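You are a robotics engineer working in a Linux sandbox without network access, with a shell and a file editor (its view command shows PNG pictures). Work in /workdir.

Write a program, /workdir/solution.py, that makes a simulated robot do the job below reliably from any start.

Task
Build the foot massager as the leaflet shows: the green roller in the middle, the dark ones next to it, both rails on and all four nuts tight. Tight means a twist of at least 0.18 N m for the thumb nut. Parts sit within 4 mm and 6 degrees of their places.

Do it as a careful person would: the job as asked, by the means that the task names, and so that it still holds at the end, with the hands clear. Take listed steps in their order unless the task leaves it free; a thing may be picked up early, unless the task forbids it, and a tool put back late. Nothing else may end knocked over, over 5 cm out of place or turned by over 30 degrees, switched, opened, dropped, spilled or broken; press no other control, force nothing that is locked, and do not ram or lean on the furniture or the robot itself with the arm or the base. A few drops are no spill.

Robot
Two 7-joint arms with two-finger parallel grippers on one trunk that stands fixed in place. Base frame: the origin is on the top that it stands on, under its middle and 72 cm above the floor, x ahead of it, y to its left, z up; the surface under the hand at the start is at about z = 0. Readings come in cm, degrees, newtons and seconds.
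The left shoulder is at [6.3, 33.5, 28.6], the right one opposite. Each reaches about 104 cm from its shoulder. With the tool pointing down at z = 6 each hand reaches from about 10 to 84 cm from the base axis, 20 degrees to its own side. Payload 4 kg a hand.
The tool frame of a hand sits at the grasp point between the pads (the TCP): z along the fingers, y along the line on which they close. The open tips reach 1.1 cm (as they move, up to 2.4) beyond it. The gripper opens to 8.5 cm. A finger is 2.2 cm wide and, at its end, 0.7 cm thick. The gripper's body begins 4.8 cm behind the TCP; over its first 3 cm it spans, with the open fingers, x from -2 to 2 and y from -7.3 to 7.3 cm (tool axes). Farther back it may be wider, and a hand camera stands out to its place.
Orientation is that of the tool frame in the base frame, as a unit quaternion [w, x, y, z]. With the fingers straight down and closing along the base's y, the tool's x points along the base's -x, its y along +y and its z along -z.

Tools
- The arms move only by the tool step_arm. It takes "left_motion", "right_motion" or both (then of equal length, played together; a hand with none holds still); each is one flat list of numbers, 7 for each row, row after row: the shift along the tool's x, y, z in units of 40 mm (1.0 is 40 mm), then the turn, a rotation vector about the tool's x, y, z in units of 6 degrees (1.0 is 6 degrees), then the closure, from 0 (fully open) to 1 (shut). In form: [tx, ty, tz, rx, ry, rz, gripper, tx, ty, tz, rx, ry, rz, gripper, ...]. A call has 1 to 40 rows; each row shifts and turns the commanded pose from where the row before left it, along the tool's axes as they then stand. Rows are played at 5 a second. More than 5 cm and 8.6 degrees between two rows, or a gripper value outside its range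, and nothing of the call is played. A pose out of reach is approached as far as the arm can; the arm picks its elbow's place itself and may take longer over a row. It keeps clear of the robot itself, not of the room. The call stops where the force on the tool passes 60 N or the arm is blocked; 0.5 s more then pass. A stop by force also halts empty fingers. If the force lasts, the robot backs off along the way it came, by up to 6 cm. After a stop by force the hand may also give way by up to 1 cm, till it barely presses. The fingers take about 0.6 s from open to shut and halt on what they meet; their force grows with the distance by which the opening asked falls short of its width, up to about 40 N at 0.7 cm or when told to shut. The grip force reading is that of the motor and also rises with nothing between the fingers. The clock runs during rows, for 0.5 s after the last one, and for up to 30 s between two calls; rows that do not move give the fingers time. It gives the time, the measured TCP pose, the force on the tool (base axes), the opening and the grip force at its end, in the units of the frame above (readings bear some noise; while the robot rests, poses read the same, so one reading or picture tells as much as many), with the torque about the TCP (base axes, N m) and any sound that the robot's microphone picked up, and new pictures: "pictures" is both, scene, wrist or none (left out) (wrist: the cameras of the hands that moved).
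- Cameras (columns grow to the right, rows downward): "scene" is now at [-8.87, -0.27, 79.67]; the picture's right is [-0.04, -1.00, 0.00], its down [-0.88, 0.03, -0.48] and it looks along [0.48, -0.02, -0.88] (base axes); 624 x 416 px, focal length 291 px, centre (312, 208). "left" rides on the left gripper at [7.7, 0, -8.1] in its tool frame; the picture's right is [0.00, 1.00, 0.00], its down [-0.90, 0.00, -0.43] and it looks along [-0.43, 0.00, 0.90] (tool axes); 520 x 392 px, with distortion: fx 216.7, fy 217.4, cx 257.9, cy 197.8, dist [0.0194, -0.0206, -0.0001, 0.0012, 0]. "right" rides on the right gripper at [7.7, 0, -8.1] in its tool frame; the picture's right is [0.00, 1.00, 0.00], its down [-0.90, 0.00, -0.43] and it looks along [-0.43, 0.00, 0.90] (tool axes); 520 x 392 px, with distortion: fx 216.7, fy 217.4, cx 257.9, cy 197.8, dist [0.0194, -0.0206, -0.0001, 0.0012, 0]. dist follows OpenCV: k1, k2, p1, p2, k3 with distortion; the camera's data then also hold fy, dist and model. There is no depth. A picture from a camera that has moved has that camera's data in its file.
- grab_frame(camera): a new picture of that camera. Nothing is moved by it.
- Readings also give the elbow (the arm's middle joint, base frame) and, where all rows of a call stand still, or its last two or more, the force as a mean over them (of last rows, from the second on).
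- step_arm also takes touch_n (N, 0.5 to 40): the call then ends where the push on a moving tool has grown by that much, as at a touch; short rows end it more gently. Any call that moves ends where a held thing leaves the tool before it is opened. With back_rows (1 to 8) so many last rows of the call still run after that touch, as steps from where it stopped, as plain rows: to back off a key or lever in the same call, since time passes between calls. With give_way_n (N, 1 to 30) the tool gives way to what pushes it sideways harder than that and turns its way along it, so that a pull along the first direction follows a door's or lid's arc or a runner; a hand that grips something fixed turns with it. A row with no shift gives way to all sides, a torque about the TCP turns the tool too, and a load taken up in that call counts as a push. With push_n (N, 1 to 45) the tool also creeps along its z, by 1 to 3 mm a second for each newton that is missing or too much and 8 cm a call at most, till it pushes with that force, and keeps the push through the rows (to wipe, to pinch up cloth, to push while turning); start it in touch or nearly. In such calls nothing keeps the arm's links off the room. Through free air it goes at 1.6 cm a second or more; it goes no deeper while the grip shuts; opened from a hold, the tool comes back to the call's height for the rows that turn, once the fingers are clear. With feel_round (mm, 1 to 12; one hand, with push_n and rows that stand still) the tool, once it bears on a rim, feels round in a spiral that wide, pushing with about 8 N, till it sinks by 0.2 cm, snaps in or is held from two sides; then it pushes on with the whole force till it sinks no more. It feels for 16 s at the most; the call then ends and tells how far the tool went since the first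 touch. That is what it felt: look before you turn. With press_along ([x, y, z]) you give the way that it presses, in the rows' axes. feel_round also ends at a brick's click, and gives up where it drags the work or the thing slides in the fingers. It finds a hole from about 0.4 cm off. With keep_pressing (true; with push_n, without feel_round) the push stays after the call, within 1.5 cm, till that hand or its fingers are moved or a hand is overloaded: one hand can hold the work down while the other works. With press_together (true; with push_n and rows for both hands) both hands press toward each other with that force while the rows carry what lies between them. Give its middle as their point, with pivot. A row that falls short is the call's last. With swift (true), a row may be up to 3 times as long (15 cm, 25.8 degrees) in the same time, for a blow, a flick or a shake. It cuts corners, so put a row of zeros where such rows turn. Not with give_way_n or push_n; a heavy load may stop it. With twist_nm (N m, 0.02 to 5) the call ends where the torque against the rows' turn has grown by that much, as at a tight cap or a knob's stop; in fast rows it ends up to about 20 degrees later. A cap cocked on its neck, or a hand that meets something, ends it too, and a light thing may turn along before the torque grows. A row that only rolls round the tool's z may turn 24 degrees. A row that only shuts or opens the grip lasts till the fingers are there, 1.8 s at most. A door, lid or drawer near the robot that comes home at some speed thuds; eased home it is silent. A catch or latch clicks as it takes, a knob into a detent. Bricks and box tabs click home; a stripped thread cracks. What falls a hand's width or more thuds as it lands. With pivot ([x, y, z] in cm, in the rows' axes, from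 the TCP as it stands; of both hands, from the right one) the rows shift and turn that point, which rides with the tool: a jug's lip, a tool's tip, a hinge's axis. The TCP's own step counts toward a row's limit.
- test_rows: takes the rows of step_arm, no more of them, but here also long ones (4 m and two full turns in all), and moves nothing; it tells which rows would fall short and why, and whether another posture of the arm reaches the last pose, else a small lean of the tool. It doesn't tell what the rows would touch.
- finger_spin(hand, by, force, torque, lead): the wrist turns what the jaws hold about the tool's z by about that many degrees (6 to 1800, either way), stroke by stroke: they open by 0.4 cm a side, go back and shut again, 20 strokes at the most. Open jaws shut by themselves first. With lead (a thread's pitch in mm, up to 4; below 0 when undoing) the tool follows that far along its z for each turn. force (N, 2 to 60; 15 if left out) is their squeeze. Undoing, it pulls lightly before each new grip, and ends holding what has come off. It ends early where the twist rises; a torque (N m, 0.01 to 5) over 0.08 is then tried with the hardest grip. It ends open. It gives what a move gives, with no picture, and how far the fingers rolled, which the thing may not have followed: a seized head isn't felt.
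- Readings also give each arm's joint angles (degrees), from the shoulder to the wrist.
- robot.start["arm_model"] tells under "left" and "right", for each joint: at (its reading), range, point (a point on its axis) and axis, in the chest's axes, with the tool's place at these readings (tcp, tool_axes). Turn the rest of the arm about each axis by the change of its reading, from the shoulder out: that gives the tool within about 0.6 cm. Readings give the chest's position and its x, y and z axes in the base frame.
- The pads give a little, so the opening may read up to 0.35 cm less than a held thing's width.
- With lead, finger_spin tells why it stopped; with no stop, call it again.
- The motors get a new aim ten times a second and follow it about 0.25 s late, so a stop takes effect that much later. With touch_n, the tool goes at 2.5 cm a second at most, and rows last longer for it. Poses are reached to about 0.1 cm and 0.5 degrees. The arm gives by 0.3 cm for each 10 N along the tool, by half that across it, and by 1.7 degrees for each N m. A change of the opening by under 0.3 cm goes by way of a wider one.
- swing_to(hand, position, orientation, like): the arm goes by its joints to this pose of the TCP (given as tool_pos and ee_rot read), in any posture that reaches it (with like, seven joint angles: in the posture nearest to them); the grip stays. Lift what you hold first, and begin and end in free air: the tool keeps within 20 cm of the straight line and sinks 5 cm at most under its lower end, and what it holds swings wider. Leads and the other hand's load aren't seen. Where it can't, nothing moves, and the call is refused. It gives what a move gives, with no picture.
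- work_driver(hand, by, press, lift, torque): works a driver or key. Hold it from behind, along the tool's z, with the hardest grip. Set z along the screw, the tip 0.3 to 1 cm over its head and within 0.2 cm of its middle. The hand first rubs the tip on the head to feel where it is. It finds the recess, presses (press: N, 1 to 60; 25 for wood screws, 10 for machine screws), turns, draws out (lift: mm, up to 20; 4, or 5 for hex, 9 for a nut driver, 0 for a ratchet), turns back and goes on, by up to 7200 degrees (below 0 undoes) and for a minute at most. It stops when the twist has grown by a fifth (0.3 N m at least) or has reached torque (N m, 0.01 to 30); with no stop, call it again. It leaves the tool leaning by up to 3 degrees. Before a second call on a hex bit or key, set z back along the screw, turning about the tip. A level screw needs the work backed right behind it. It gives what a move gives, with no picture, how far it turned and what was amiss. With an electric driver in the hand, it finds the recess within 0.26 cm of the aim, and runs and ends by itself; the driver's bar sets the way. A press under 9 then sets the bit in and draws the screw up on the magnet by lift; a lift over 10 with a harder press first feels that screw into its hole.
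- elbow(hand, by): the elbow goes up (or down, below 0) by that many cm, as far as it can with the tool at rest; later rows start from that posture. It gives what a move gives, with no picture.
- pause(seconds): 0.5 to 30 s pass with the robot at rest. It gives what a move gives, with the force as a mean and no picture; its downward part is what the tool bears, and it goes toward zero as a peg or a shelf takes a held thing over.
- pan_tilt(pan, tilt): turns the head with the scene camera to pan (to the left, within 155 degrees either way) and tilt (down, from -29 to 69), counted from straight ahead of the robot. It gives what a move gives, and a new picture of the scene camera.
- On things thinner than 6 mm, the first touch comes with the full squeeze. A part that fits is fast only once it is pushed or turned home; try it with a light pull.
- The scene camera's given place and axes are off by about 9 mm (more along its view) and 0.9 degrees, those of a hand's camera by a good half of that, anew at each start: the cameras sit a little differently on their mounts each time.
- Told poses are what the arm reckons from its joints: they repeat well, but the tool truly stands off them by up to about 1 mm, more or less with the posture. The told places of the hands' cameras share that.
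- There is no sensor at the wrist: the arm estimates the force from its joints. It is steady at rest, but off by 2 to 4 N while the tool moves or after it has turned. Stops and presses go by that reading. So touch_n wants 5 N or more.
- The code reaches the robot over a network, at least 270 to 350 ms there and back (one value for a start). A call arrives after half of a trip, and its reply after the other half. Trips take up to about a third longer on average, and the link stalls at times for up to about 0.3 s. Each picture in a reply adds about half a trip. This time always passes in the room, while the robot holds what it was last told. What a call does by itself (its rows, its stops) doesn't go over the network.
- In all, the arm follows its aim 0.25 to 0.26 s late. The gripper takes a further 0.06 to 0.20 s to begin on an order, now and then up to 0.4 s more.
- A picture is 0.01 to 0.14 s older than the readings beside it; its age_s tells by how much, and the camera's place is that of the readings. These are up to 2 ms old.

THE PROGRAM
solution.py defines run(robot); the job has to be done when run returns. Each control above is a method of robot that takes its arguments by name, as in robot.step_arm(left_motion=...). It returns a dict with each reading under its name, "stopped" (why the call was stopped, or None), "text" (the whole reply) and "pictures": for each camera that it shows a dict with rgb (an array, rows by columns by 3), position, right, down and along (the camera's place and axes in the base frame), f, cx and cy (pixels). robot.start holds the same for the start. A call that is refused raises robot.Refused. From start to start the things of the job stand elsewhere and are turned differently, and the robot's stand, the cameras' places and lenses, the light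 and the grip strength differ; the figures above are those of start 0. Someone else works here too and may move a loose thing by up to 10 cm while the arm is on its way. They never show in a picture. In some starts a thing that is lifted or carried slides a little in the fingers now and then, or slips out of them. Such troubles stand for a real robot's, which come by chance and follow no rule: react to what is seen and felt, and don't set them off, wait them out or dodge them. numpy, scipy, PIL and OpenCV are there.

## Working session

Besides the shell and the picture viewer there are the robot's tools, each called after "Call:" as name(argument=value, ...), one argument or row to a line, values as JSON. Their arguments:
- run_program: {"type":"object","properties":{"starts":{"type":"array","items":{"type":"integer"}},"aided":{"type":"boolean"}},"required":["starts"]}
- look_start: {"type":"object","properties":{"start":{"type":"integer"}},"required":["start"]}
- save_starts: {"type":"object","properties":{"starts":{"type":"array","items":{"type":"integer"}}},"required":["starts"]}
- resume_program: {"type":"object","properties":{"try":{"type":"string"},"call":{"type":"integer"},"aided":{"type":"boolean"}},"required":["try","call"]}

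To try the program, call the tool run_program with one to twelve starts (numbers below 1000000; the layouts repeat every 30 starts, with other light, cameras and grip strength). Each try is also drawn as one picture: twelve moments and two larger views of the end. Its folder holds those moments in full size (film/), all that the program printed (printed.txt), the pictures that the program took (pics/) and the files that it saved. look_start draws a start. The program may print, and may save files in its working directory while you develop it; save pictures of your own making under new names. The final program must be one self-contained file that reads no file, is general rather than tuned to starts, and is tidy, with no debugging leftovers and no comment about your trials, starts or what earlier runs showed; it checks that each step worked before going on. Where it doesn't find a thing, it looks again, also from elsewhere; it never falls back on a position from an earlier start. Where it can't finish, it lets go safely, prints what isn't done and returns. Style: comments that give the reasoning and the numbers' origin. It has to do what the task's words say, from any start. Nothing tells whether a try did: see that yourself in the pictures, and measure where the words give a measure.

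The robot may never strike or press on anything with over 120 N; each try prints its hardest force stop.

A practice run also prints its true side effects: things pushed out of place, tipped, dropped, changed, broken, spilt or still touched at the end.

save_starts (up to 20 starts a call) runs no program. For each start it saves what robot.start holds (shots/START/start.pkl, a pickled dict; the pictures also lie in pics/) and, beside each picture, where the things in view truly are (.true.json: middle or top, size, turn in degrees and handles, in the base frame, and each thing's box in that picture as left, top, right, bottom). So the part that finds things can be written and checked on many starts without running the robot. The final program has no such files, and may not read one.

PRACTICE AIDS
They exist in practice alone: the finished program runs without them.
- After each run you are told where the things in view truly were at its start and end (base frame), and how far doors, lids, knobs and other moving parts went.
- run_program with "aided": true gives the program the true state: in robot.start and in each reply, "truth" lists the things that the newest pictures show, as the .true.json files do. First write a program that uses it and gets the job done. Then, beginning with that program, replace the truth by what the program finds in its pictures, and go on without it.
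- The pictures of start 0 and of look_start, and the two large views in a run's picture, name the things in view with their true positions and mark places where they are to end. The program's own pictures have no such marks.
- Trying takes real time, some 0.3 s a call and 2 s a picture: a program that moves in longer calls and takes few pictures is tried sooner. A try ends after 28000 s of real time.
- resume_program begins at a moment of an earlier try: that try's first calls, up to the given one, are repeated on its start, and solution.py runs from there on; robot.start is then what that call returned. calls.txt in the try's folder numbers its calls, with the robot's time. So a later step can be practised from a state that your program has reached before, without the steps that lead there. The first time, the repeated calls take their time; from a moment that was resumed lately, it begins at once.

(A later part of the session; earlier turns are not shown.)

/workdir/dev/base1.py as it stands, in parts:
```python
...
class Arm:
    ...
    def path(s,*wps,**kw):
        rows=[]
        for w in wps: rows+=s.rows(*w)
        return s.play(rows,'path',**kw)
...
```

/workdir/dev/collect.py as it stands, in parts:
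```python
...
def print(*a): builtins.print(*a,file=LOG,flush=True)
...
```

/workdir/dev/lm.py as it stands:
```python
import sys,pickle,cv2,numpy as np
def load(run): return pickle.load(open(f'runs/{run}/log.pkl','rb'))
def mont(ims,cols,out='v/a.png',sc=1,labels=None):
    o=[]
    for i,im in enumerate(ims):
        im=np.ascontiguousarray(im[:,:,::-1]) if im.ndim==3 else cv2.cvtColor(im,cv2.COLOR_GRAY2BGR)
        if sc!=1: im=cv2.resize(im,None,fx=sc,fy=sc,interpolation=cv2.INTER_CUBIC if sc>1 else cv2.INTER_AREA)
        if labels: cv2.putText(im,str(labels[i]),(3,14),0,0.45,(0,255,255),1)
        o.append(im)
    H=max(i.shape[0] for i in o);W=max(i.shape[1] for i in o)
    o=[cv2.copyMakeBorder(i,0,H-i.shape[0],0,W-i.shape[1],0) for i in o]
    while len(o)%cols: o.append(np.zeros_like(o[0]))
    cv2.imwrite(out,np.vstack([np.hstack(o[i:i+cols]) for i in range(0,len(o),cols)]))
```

View /workdir/start0/pics/000_scene.png

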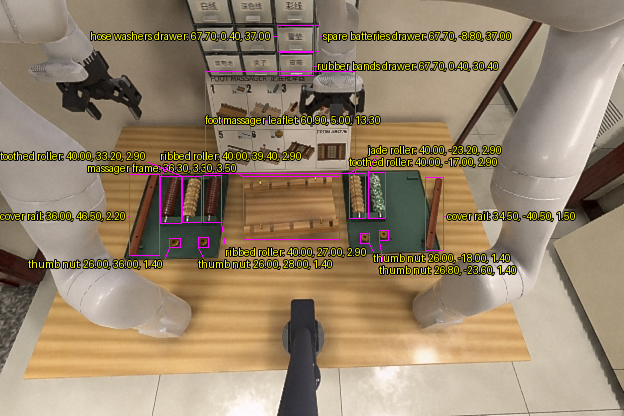

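```bash
cd /workdir; python -c "
import sys; sys.path.insert(0,'dev')
from lm import *
ims=[];lab=[]
for r in ('014_start1','014_start15','014_start25'):
    L=load(r)
    for d in L:
        if d['name']=='park': ims.append(d['pic']['rgb'][::-1,::-1]); lab.append(r+d['hand'])
mont(ims,2,labels=lab,sc=1.3)
print([d['name'] for d in L]); print(L[0]['pic'].keys())
"; grep -v '\] -90.0 0 \[\(1.2\|0.5\)' layouts.txt | grep -v '\] 0.0 0 \[1.7' | grep -v 'foot massager' | cut -c1-100 | sed 's/\[[0-9.]*, [0-9.]*, [0-9.]*\] \(-\?[0-9.]* [0-9]* \[\)/\1/' | awk '/^==/{print $1,$2; next}{print}' | tr -s ' ' | paste -sd' ' | sed 's/== /\n/g'
```

```text
['survey', 'survey', 'park', 'park', 'cal0', 'cal1', 'cal2', 'A toothed roller [35.0, 28.2, 2.9]', 'B toothed roller [35.0, 28.2, 2.9]', 'A ribbed roller [35.0, 22.0, 2.9]', 'B ribbed roller [35.0, 22.0, 2.9]', 'A cover rail [31.0, 41.5, 2.2]', 'B cover rail [31.0, 41.5, 2.2]', 'A thumb nut [19.0, 20.0, 1.4]', 'B thumb nut [19.0, 20.0, 1.4]', 'cal0', 'cal1', 'cal2', 'A toothed roller [39.7, -13.4, 2.3]', 'B toothed roller [39.7, -13.4, 2.3]', 'A jade roller [38.8, -31.0, 2.2]', 'B jade roller [38.8, -31.0, 2.2]', 'A cover rail [31.0, -41.5, 2.2]', 'B cover rail [31.0, -41.5, 2.2]', 'A thumb nut [25.2, -23.4, 1.4]', 'B thumb nut [25.2, -23.4, 1.4]', 'A thumb nut [25.3, -36.0, 1.4]', 'B thumb nut [25.3, -36.0, 1.4]']
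dict_keys(['position', 'right', 'down', 'along', 'f', 'cx', 'cy', 'fy', 'dist', 'model', 'age_s', 'rgb'])

0  massager frame [36.3, 3.3, 3.5] -86.0 0 [0.0, 6.9]  cover rail [34.5, -40.5, 1.5] -22.0 5 [0.0, 3.0]  thumb nut [26.8, -23.6, 1.4] -131.0 0 [0.5, 2.3] 
1  massager frame [28.1, -0.1, 3.5] -88.0 0 [0.0, 6.9]  cover rail [37.6, -44.0, 1.5] -113.0 3 [0.5, 2.6]  thumb nut [19.6, -16.8, 1.1] 124.0 52 [-0.8, 3.0]  thumb nut [19.9, -36.0, 1.4] -16.0 0 [0.5, 2.3] 
2  massager frame [28.5, -10.0, 3.5] -90.0 0 [0.0, 6.9]  jade roller [43.9, -42.4, 2.7] -45.0 8 [0.2, 5.2]  thumb nut [24.8, -26.8, 0.9] -72.0 0 [0.0, 1.8]  thumb nut [24.3, -44.3, 1.4] -176.0 0 [0.5, 2.3] 
3  massager frame [27.1, -0.6, 3.5] -82.0 0 [0.0, 6.9]  cover rail [24.5, 43.3, 1.8] 173.0 24 [0.5, 3.2]  cover rail [29.4, -48.6, 1.1] 161.0 7 [0.0, 2.1]  thumb nut [18.7, -22.4, 1.4] -11.0 0 [0.5, 2.3]  thumb nut [25.2, -34.8, 1.4] -11.0 0 [0.5, 2.3] 
4  massager frame [32.5, -2.3, 3.5] -84.0 0 [0.0, 6.9]  jade roller [38.1, -34.2, 2.2] -93.0 79 [0.2, 4.2]  cover rail [35.8, -42.6, 1.4] -26.0 4 [0.5, 2.4]  thumb nut [7.2, 8.1, 0.9] -147.0 0 [0.0, 1.8]  thumb nut [19.4, -25.2, 1.4] -137.0 0 [0.5, 2.3]  thumb nut [20.0, -33.3, 1.4] 27.0 0 [0.5, 2.3] 
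5  massager frame [32.1, 9.6, 3.5] -95.0 0 [0.0, 6.9]  cover rail [26.8, -36.1, 1.4] 89.0 4 [0.0, 2.9]  thumb nut [12.8, -2.5, 0.9] -21.0 0 [0.0, 1.8]  thumb nut [23.6, -19.6, 1.4] 75.0 0 [0.5, 2.3] 
6  massager frame [32.5, -12.3, 3.5] -85.0 0 [0.0, 6.9]  cover rail [37.0, -57.9, 1.0] -167.0 8 [0.0, 2.1]  thumb nut [23.6, 11.0, 1.4] 49.0 0 [0.5, 2.3]  thumb nut [24.2, -36.0, 1.4] 163.0 0 [0.5, 2.3]  thumb nut [34.1, -43.5, 1.4] -164.0 0 [0.5, 2.3] 
7  massager frame [32.8, -0.2, 3.5] -89.0 0 [0.0, 6.9]  toothed roller [39.4, -16.9, 1.7] -90.0 79 [-0.3, 3.7]  cover rail [31.7, -48.3, 1.1] 17.0 7 [0.0, 2.1]  thumb nut [28.6, -25.9, 1.4] 32.0 0 [0.5, 2.3]  thumb nut [24.7, -37.9, 1.4] 91.0 0 [0.5, 2.3] 
8  massager frame [33.5, -5.0, 3.5] -90.0 0 [0.0, 6.9]  toothed roller [35.3, -20.6, 1.7] 89.0 79 [-0.3, 3.7]  jade roller [37.0, -35.5, 2.2] 118.0 0 [0.5, 3.9]  cover rail [36.7, -51.9, 1.4] 157.0 4 [0.0, 2.7]  thumb nut [25.9, -31.5, 1.4] -179.0 0 [0.5, 2.3]  thumb nut [23.5, -37.5, 1.4] -162.0 0 [0.5, 2.3] 
9  massager frame [28.5, 0.0, 3.5] -90.0 0 [0.0, 6.9]  cover rail [36.6, -35.3, 1.3] 179.0 2 [0.5, 2.1]  thumb nut [26.9, -17.0, 0.9] 141.0 0 [0.0, 1.8]  thumb nut [20.7, -25.8, 1.4] 79.0 0 [0.5, 2.3] 
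10  massager frame [27.1, -1.6, 3.5] -103.0 0 [0.0, 6.9]  cover rail [28.7, -50.9, 1.1] 34.0 4 [0.0, 2.2]  thumb nut [24.6, -35.3, 1.4] 13.0 0 [0.5, 2.3]  rechargeable b [59.2, 15.5, 31.5] 90.0 0 [29.0, 34.0] 
11  massager frame [28.4, -0.1, 3.5] -64.0 0 [0.0, 6.9]  cover rail [27.9, -49.3, 1.1] -25.0 6 [0.0, 2.2]  thumb nut [18.6, -25.0, 1.4] -54.0 0 [0.5, 2.3]  thumb nut [25.7, -34.6, 1.4] 81.0 0 [0.5, 2.3] 
12  massager frame [31.4, -6.4, 3.5] -80.0 0 [0.0, 6.9]  cover rail [35.0, -52.0, 1.4] 66.0 4 [0.0, 2.7]  thumb nut [23.7, -30.6, 1.4] -74.0 0 [0.5, 2.3]  thumb nut [23.5, -36.8, 1.4] -171.0 0 [0.5, 2.3] 
13  massager frame [31.0, 4.9, 3.5] -97.0 0 [0.0, 6.9]  cover rail [35.1, -41.2, 1.5] 34.0 5 [0.0, 3.1]  thumb nut [21.1, -15.5, 1.4] 0.0 0 [0.5, 2.3]  thumb nut [31.6, -29.3, 1.4] -18.0 0 [0.5, 2.3] 
14  massager frame [36.9, 4.2, 3.5] -89.0 0 [0.0, 6.9]  cover rail [38.4, 46.0, 2.2] 2.0 0 [1.7, 2.6]  cover rail [40.7, -40.1, 1.5] 83.0 4 [0.0, 3.0]  thumb nut [28.1, -16.8, 1.4] -36.0 0 [0.5, 2.3]  thumb nut [26.5, -21.7, 1.4] -11.0 0 [0.5, 2.3] 
15  massager frame [33.3, 4.9, 3.5] -86.0 0 [0.0, 6.9]  jade roller [32.3, -27.6, 2.2] -87.0 5 [0.4, 4.1]  cover rail [42.0, -34.3, 2.0] -179.0 39 [0.5, 3.4]  thumb nut [21.6, -21.6, 1.4] -48.0 0 [0.5, 2.3]  thumb nut [19.5, -31.7, 1.4] -163.0 0 [0.5, 2.3] 
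16  massager frame [29.2, -0.5, 3.5] -96.0 0 [0.0, 6.9]  cover rail [40.5, -42.1, 2.0] 43.0 7 [0.3, 3.7]  thumb nut [21.2, -25.1, 1.4] -123.0 0 [0.5, 2.3]  thumb nut [23.1, -38.1, 1.4] 164.0 0 [0.5, 2.3] 
17  massager frame [28.5, 0.0, 3.5] -90.0 0 [0.0, 6.9]  toothed roller [35.9, -16.9, 1.7] -90.0 11 [-0.3, 3.7]  jade roller [37.4, -33.0, 2.2] -80.0 5 [0.4, 4.1]  cover rail [25.8, -46.4, 1.4] -89.0 4 [0.0, 2.8]  thumb nut [23.8, -28.4, 1.4] 178.0 0 [0.5, 2.3]  thumb nut [20.4, -37.8, 1.4] -4.0 0 [0.5, 2.3] 
18  massager frame [32.1, -0.1, 3.5] -92.0 0 [0.0, 6.9]  cover rail [43.6, -42.1, 1.9] -25.0 4 [0.5, 3.3]  thumb nut [25.1, 20.6, 1.4] -2.0 0 [0.5, 2.3]  thumb nut [19.3, -10.5, 0.9] 93.0 0 [0.0, 1.8]  thumb nut [28.0, -23.6, 1.4] 115.0 0 [0.5, 2.3]  green roller t [36.0, 31.5, 1.6] -90.0 0 [0.0, 3.2] 
19  massager frame [31.8, -0.9, 3.5] -111.0 0 [0.0, 6.9]  jade roller [46.2, -34.7, 2.6] -53.0 3 [0.4, 4.7]  cover rail [41.2, -46.8, 0.5] 178.0 0 [0.0, 0.9]  thumb nut [23.2, 20.7, 1.4] 135.0 0 [0.5, 2.3]  thumb nut [25.4, -25.0, 1.4] 75.0 0 [0.5, 2.3]  thumb nut [31.3, -40.4, 1.4] 72.0 0 [0.5, 2.3] 
20  massager frame [28.5, 0.0, 3.5] -90.0 0 [0.0, 6.9]  cover rail [39.6, -40.5, 2.0] 149.0 5 [0.5, 3.5]  thumb nut [21.5, -16.9, 0.9] 44.0 0 [0.0, 1.8]  thumb nut [23.0, -28.2, 1.4] 110.0 0 [0.5, 2.3] 
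21  massager frame [28.5, 0.0, 3.5] -90.0 0 [0.0, 6.9]  cover rail [29.9, 42.4, 2.2] 175.0 0 [1.7, 2.6]  cover rail [39.1, -44.7, 1.5] 126.0 5 [0.0, 3.1]  thumb nut [22.4, -17.0, 0.9] -99.0 0 [0.0, 1.8]  thumb nut [24.4, -36.4, 1.4] -145.0 0 [0.5, 2.3] 
22  massager frame [32.0, 3.4, 3.5] -81.0 0 [0.0, 6.9]  cover rail [41.8, -41.3, 0.5] -179.0 0 [0.0, 0.9]  thumb nut [23.6, -20.3, 1.4] 24.0 0 [0.5, 2.3]  thumb nut [35.6, -32.7, 1.4] 147.0 0 [0.5, 2.3]  green roller t [36.0, 36.5, 1.6] -90.0 0 [0.0, 3.2] 
23  massager frame [35.4, -6.4, 3.5] -82.0 0 [0.0, 6.9]  cover rail [37.5, -47.6, 1.4] -153.0 4 [0.5, 2.4]  thumb nut [24.8, 12.5, 1.1] 62.0 18 [-0.3, 2.5]  thumb nut [19.0, -21.7, 0.9] 151.0 0 [0.0, 1.8]  thumb nut [27.6, -29.1, 1.4] 151.0 0 [0.5, 2.3] 
24  massager frame [29.3, -1.6, 3.5] -85.0 0 [0.0, 6.9]  cover rail [40.4, -39.3, 1.8] 20.0 27 [0.6, 3.0]  thumb nut [23.4, -28.1, 1.4] -138.0 0 [0.5, 2.3] 
25  massager frame [27.1, -1.2, 3.5] -90.0 0 [0.0, 6.9]  toothed roller [39.7, -13.4, 2.3] 2.0 12 [-0.5, 5.1]  jade roller [38.8, -31.0, 2.2] 39.0 11 [0.2, 4.2]  thumb nut [19.0, 20.0, 1.4] -136.0 0 [0.5, 2.3]  thumb nut [25.2, -23.4, 1.4] -17.0 0 [0.5, 2.3]  thumb nut [25.3, -36.0, 1.4] 159.0 0 [0.5, 2.3] 
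26  massager frame [32.8, -0.2, 3.5] -88.0 0 [0.0, 6.9]  cover rail [32.3, 43.0, 1.7] 171.0 14 [0.5, 2.9]  cover rail [36.1, -37.8, 1.6] -169.0 3 [0.5, 2.7]  thumb nut [23.9, 20.2, 1.4] -17.0 0 [0.5, 2.3]  thumb nut [12.0, -7.9, 0.9] -152.0 0 [0.0, 1.8]  thumb nut [24.4, -28.5, 1.4] -35.0 0 [0.5, 2.3] 
27  massager frame [27.1, 8.1, 3.5] -91.0 0 [0.0, 6.9]  cover rail [33.0, 56.5, 0.5] -179.0 0 [0.0, 0.9]  cover rail [38.7, -34.3, 1.6] -3.0 0 [1.1, 2.0]  thumb nut [20.4, -10.6, 1.4] -39.0 0 [0.5, 2.3]  thumb nut [27.4, -24.9, 1.4] -147.0 0 [0.5, 2.3] 
28  massager frame [28.5, 0.0, 3.5] -90.0 0 [0.0, 6.9]  toothed roller [26.2, -15.4, 1.7] -91.0 79 [-0.3, 3.7]  cover rail [38.8, -38.0, 1.7] -14.0 23 [0.5, 2.9]  thumb nut [16.9, 10.6, 0.9] 52.0 0 [0.0, 1.8]  thumb nut [23.2, -28.1, 1.4] -64.0 0 [0.5, 2.3] 
29  massager frame [30.8, 3.7, 3.5] -82.0 0 [0.0, 6.9]  cover rail [34.0, -42.0, 0.5] 180.0 0 [0.0, 0.9]  thumb nut [23.6, -27.6, 1.4] -42.0 0 [0.5, 2.3]
```

View /workdir/v/a.png

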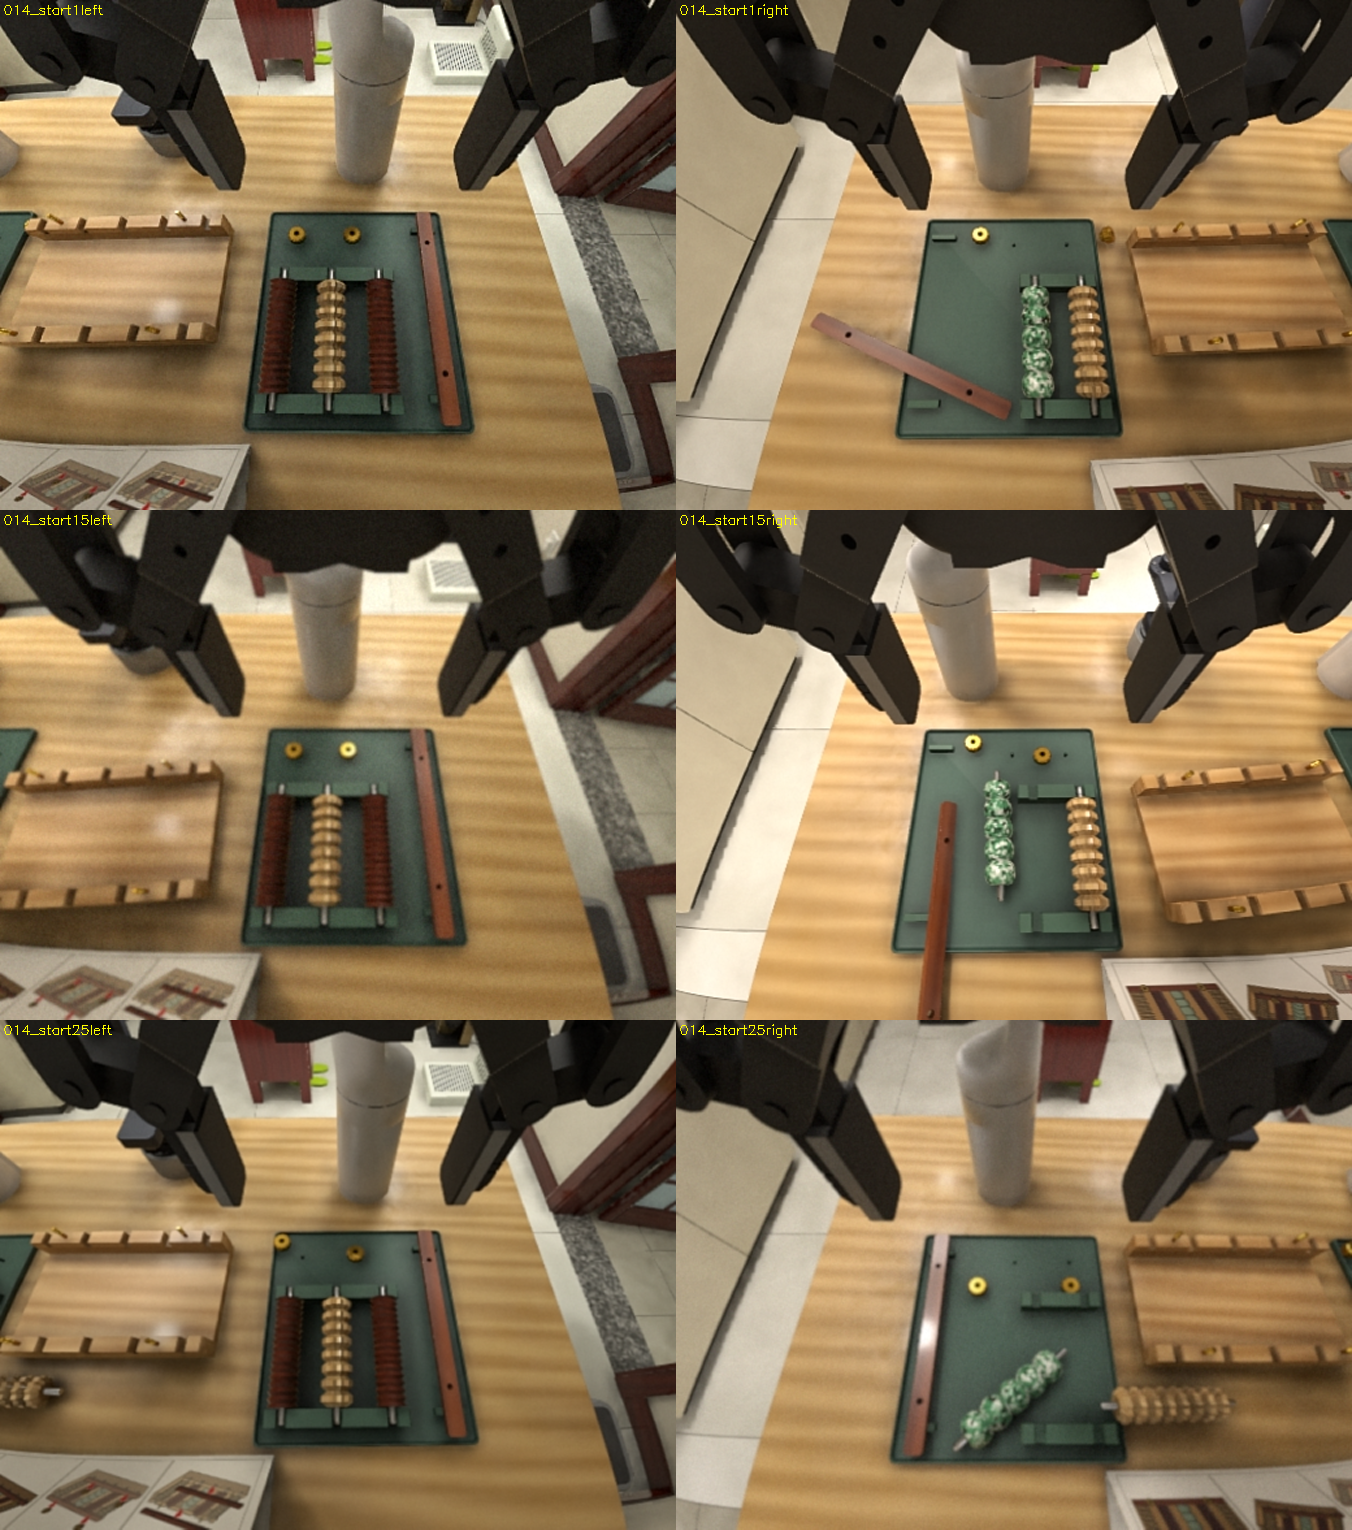

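```bash
cd /workdir; cat > dev/t1.py <<'E'
import sys; sys.path.insert(0,'dev')
from lm import *
from scipy.spatial.transform import Rotation as Rot
np.set_printoptions(precision=3,suppress=True,linewidth=200)
def q2R(q): return Rot.from_quat([q[1],q[2],q[3],q[0]]).as_matrix()
for s in (1,2,3,15):
  L=load(f'014_start{s}')
  for h in ('left','right'):
    A=[];B=[];C=[]
    for d in L:
        if d['hand']!=h: continue
        p=d['pic']; Rc=np.array([p['right'],p['down'],p['along']]).T; t=np.array(d['pose'][0]); R=q2R(d['pose'][1])
        A.append(np.r_[R.T@(np.array(p['position'])-t),Rot.from_matrix(R.T@Rc).as_rotvec(degrees=True)])
        cp,cR=d['cmd']
        B.append(np.r_[t-cp,Rot.from_matrix(R@cR.T).as_rotvec(degrees=True)])
    A=np.array(A);B=np.array(B)
    print(s,h,'cam in tool',np.median(A,0),A.std(0)); print('    told-cmd',np.median(B,0),np.median(abs(B-np.median(B,0)),0)*1.5,abs(B).max(0))
print(L[5]['pic']['position'],L[5]['pic']['right'],L[5]['pose'],L[5]['w'])
import pickle
st=pickle.load(open('shots/3/start.pkl','rb')); print(st.keys()); print({k:v for k,v in st['pictures']['left'].items() if k!='rgb'}); print(st['left_tool_pos'],st['left_ee_rot'])
E
python dev/t1.py
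```

```text
1 left cam in tool [  7.71   -0.004  -8.155 -20.01  -19.923  88.297] [0.018 0.015 0.011 0.067 0.033 0.047]
    told-cmd [ 0.014 -0.01  -0.05   0.     0.    -0.005] [0.04  0.03  0.015 0.172 0.172 0.179] [0.09  0.086 0.11  0.253 0.229 0.229]
1 right cam in tool [  7.643   0.011  -8.213 -20.058 -19.973  88.267] [0.035 0.037 0.017 0.041 0.078 0.043]
    told-cmd [-0.002 -0.059 -0.07  -0.     0.101  0.089] [0.028 0.031 0.03  0.171 0.136 0.136] [0.13  0.131 0.12  0.229 0.269 0.309]
2 left cam in tool [  7.691  -0.003  -8.15  -19.968 -19.958  88.294] [0.015 0.009 0.014 0.048 0.054 0.032]
    told-cmd [ 0.03   0.04  -0.09  -0.003  0.052 -0.042] [0.061 0.045 0.075 0.103 0.293 0.172] [0.1   0.11  0.19  0.229 0.344 0.344]
2 right cam in tool [  7.727   0.016  -8.193 -20.004 -19.963  88.323] [0.036 0.031 0.015 0.049 0.056 0.049]
    told-cmd [ 0.    0.02 -0.05 -0.   -0.    0.  ] [0.024 0.035 0.031 0.12  0.099 0.172] [0.05  0.06  0.14  0.248 0.252 0.229]
3 left cam in tool [  7.699   0.014  -8.153 -19.991 -19.996  88.39 ] [0.015 0.015 0.013 0.023 0.05  0.043]
    told-cmd [ 0.     0.005  0.019  0.115 -0.035 -0.018] [0.075 0.026 0.043 0.161 0.119 0.205] [0.09  0.1   0.13  0.324 0.243 0.233]
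3 right cam in tool [  7.666   0.002  -8.186 -20.007 -19.992  88.391] [0.022 0.03  0.01  0.057 0.052 0.046]
    told-cmd [ 0.04  -0.03  -0.22   0.115 -0.     0.081] [0.048 0.032 0.046 0.172 0.172 0.122] [0.13  0.1   0.26  0.339 0.296 0.358]
15 left cam in tool [  7.687  -0.01   -8.149 -20.084 -19.986  88.338] [0.016 0.019 0.013 0.077 0.083 0.025]
    told-cmd [ 0.     0.01  -0.018  0.    -0.113 -0.   ] [0.039 0.021 0.019 0.122 0.2   0.172] [0.08  0.071 0.08  0.229 0.344 0.317]
15 right cam in tool [  7.722   0.01   -8.196 -19.981 -20.012  88.351] [0.033 0.03  0.018 0.058 0.059 0.042]
    told-cmd [ 0.009 -0.07  -0.13  -0.108  0.    -0.063] [0.019 0.03  0.075 0.163 0.163 0.169] [0.084 0.1   0.23  0.249 0.237 0.245]
[35.27 -2.41 19.19] [-0.915 -0.402 -0.002] ([32.18, 4.65, 11.06], [-0.001, 0.837, -0.547, 0.001]) 8.53
dict_keys(['stopped', 'text', 'clock', 'left_tool_pos', 'left_ee_rot', 'left_contact_force', 'left_ft_torque', 'left_gripper_width', 'left_finger_force', 'left_joint angles', 'left_elbow', 'right_tool_pos', 'right_ee_rot', 'right_contact_force', 'right_ft_torque', 'right_gripper_width', 'right_finger_force', 'right_joint angles', 'right_elbow', 'chest position', 'chest axes', 'head pan, tilt', 'pictures', 'arm_model'])
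{'position': array([38.42, 28.91, 37.15]), 'right': array([-0.004,  1.   , -0.001]), 'down': array([0.901, 0.004, 0.433]), 'along': array([ 0.433,  0.001, -0.901]), 'f': 216.7, 'cx': 257.9, 'cy': 197.8, 'fy': 217.4, 'dist': array([ 0.019, -0.021, -0.   ,  0.001,  0.   ]), 'model': 'radial', 'age_s': 0.045}
[46.13, 28.95, 29.0] [0.001, -0.002, 1.0, -0.001]
```

```bash
cd /workdir; python -c "
import sys; sys.path.insert(0,'dev')
from lm import *
ims=[];lab=[]
for r,keys in (('014_start25',['A toothed roller [39','B toothed roller [39','A jade','B jade','B ribbed','B cover rail [31.0, -','A thumb nut [25.2','B thumb nut [25.2']),('014_start1',['B thumb nut [19.6'])):
    L=load(r)
    for k in keys:
        d=[d for d in L if d['name'].startswith(k)][0]
        ims.append(d['pic']['rgb'][::-1,::-1]); lab.append(d['name'])
mont(ims,3,labels=lab,sc=1)
"
```

```text
(no output)
```

View /workdir/v/a.png

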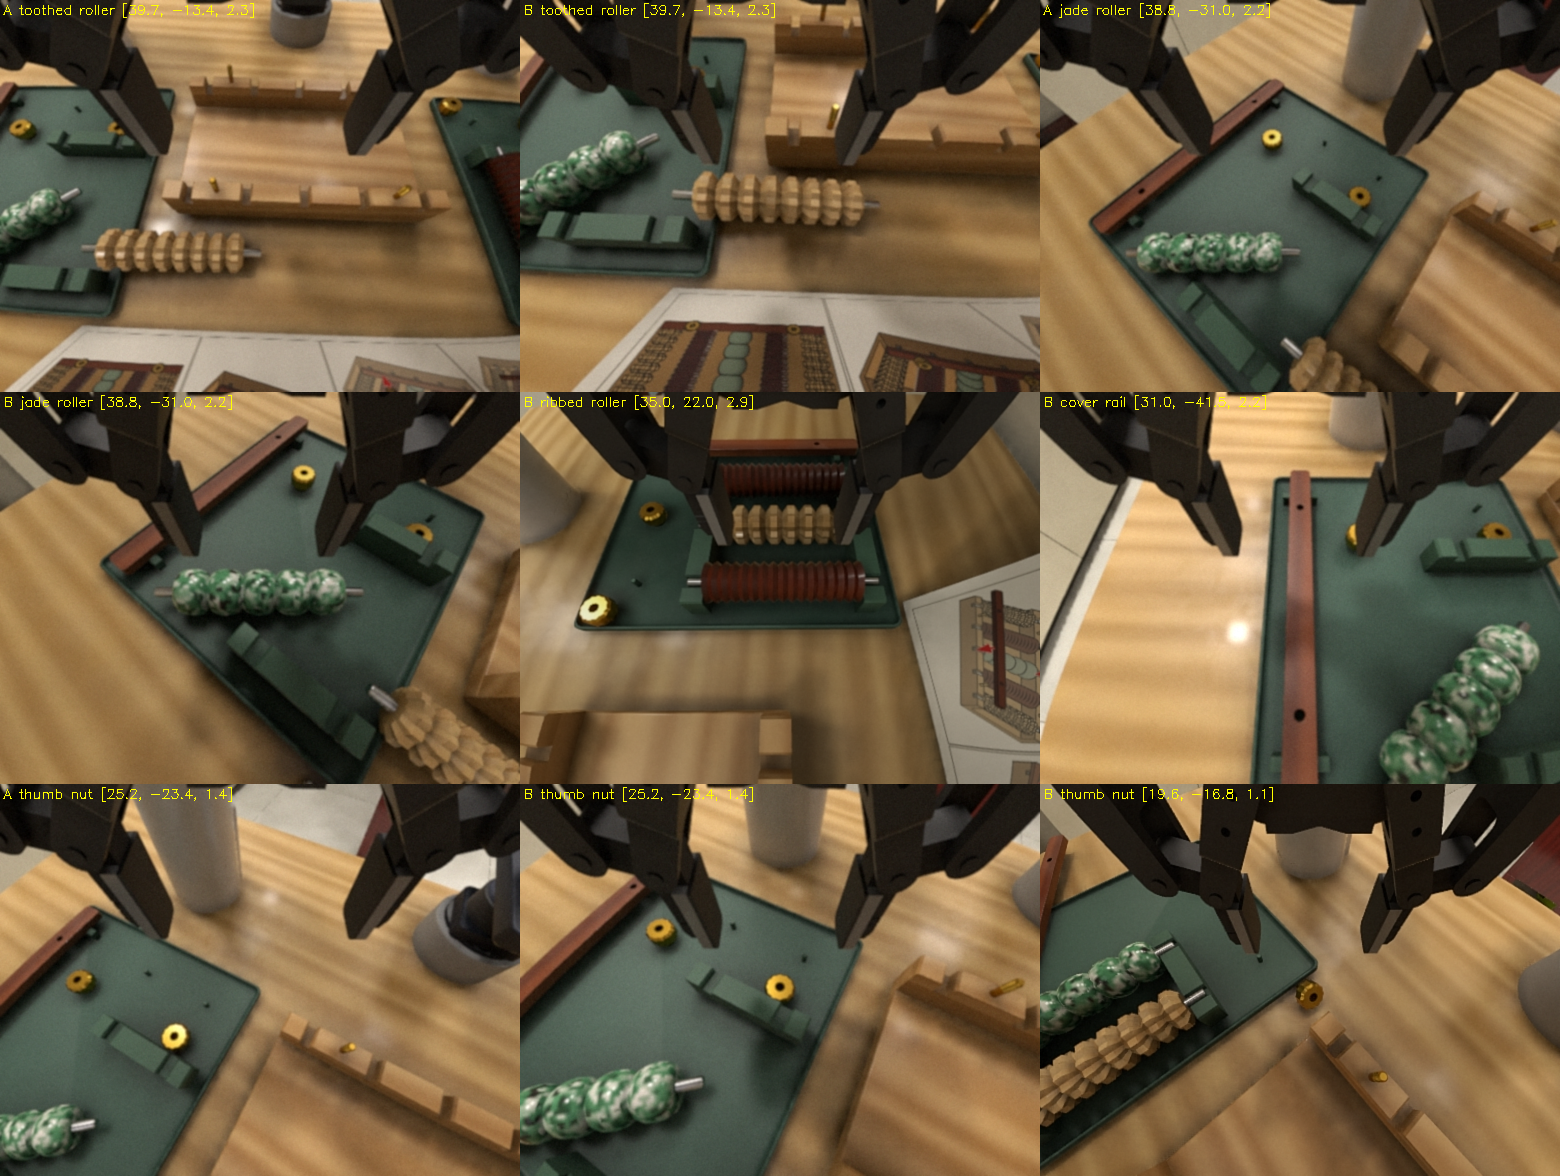

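```bash
cd /workdir; cat > dev/t2.py <<'E'
import sys; sys.path.insert(0,'dev')
from lm import *
from v0 import rz
np.set_printoptions(precision=2,suppress=True,linewidth=200)
S=(1,2,3,4,6,11,15,19,23,24,25,28)
def proj(p,P):
    R=np.array([p['right'],p['down'],p['along']]).T; C=(P-p['position'])@R; x=C[...,0]/C[...,2];y=C[...,1]/C[...,2]; r2=x*x+y*y
    k1,k2,p1,p2,k3=p['dist']; g=1+k1*r2+k2*r2*r2
    return np.stack([x*g*p['f']+p['cx'],y*g*p['fy']+p['cy']],-1).astype(np.float32)
ims=[];ims2=[];ims3=[]
for s in S:
  L=load(f'014_start{s}')
  for d in L:
    if d['name']!='park': continue
    p=d['pic']; y0=d['cmd'][0][1]
    X,Y=np.meshgrid(np.arange(54,10,-.2),np.arange(y0+30,y0-30,-.2),indexing='ij')
    uv=proj(p,np.dstack([X,Y,0*X+2.5])); im=cv2.remap(cv2.GaussianBlur(p['rgb'],(0,0),.7),uv[...,0],uv[...,1],cv2.INTER_LINEAR).astype(np.float32)
    l=np.log(im+6); a=l[...,0]-l[...,1]; b=l[...,1]-l[...,2]
    m=(a>.08)&(a<.45)&(b>.2)&(im[...,0]>80); t=np.median(l[m],0)
    print(s,d['hand'],np.exp(t)-6,'tray',np.median((l-t)[(a<-.05)&(im.max(2)>15)],0))
    l=l-t; a=l[...,0]-l[...,1]; b=l[...,1]-l[...,2]
    if d['hand']=='right' or s in(3,28,23,25):
        ims.append(np.clip(np.exp(l)*128,0,255).astype(np.uint8)); ims2.append(np.clip(np.dstack([128+a*300,128-a*300,128+b*200]),0,255).astype(np.uint8))
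mont(ims,4); mont(ims2,4,'v/b.png')
E
python dev/t2.py
```

```text
1 left [158. 127.  82.] tray [-0.97 -0.59 -0.3 ]
1 right [176. 135.  84.] tray [-0.75 -0.35 -0.07]
2 left [204. 165. 108.] tray [-1.07 -0.73 -0.43]
2 right [174. 145.  99.] tray [-0.76 -0.36 -0.08]
3 left [141. 113.  74.] tray [-0.93 -0.53 -0.25]
3 right [166. 134.  87.] tray [-0.73 -0.33 -0.02]
4 left [141. 119.  79.] tray [-0.98 -0.61 -0.33]
4 right [163. 128.  79.] tray [-0.84 -0.44 -0.15]
6 left [142. 120.  78.] tray [-1.17 -0.79 -0.52]
6 right [175. 143.  93.] tray [-0.79 -0.4  -0.13]
11 left [153. 123.  80.] tray [-0.94 -0.57 -0.3 ]
11 right [181. 144.  92.] tray [-0.71 -0.31 -0.01]
15 left [167. 132.  83.] tray [-0.89 -0.52 -0.24]
15 right [206. 161. 103.] tray [-0.81 -0.44 -0.15]
19 left [156. 127.  82.] tray [-1.01 -0.63 -0.35]
19 right [169. 134.  84.] tray [-0.8  -0.39 -0.11]
23 left [181. 146.  95.] tray [-1.09 -0.71 -0.43]
23 right [169. 141.  95.] tray [-0.8  -0.42 -0.14]
24 left [159. 127.  83.] tray [-0.98 -0.6  -0.31]
24 right [164. 136.  89.] tray [-0.78 -0.39 -0.09]
25 left [152. 121.  77.] tray [-0.95 -0.57 -0.29]
25 right [174. 135.  87.] tray [-0.85 -0.45 -0.16]
28 left [157. 122.  78.] tray [-0.93 -0.55 -0.29]
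28 right [161. 126.  81.] tray [-0.81 -0.42 -0.12]
```

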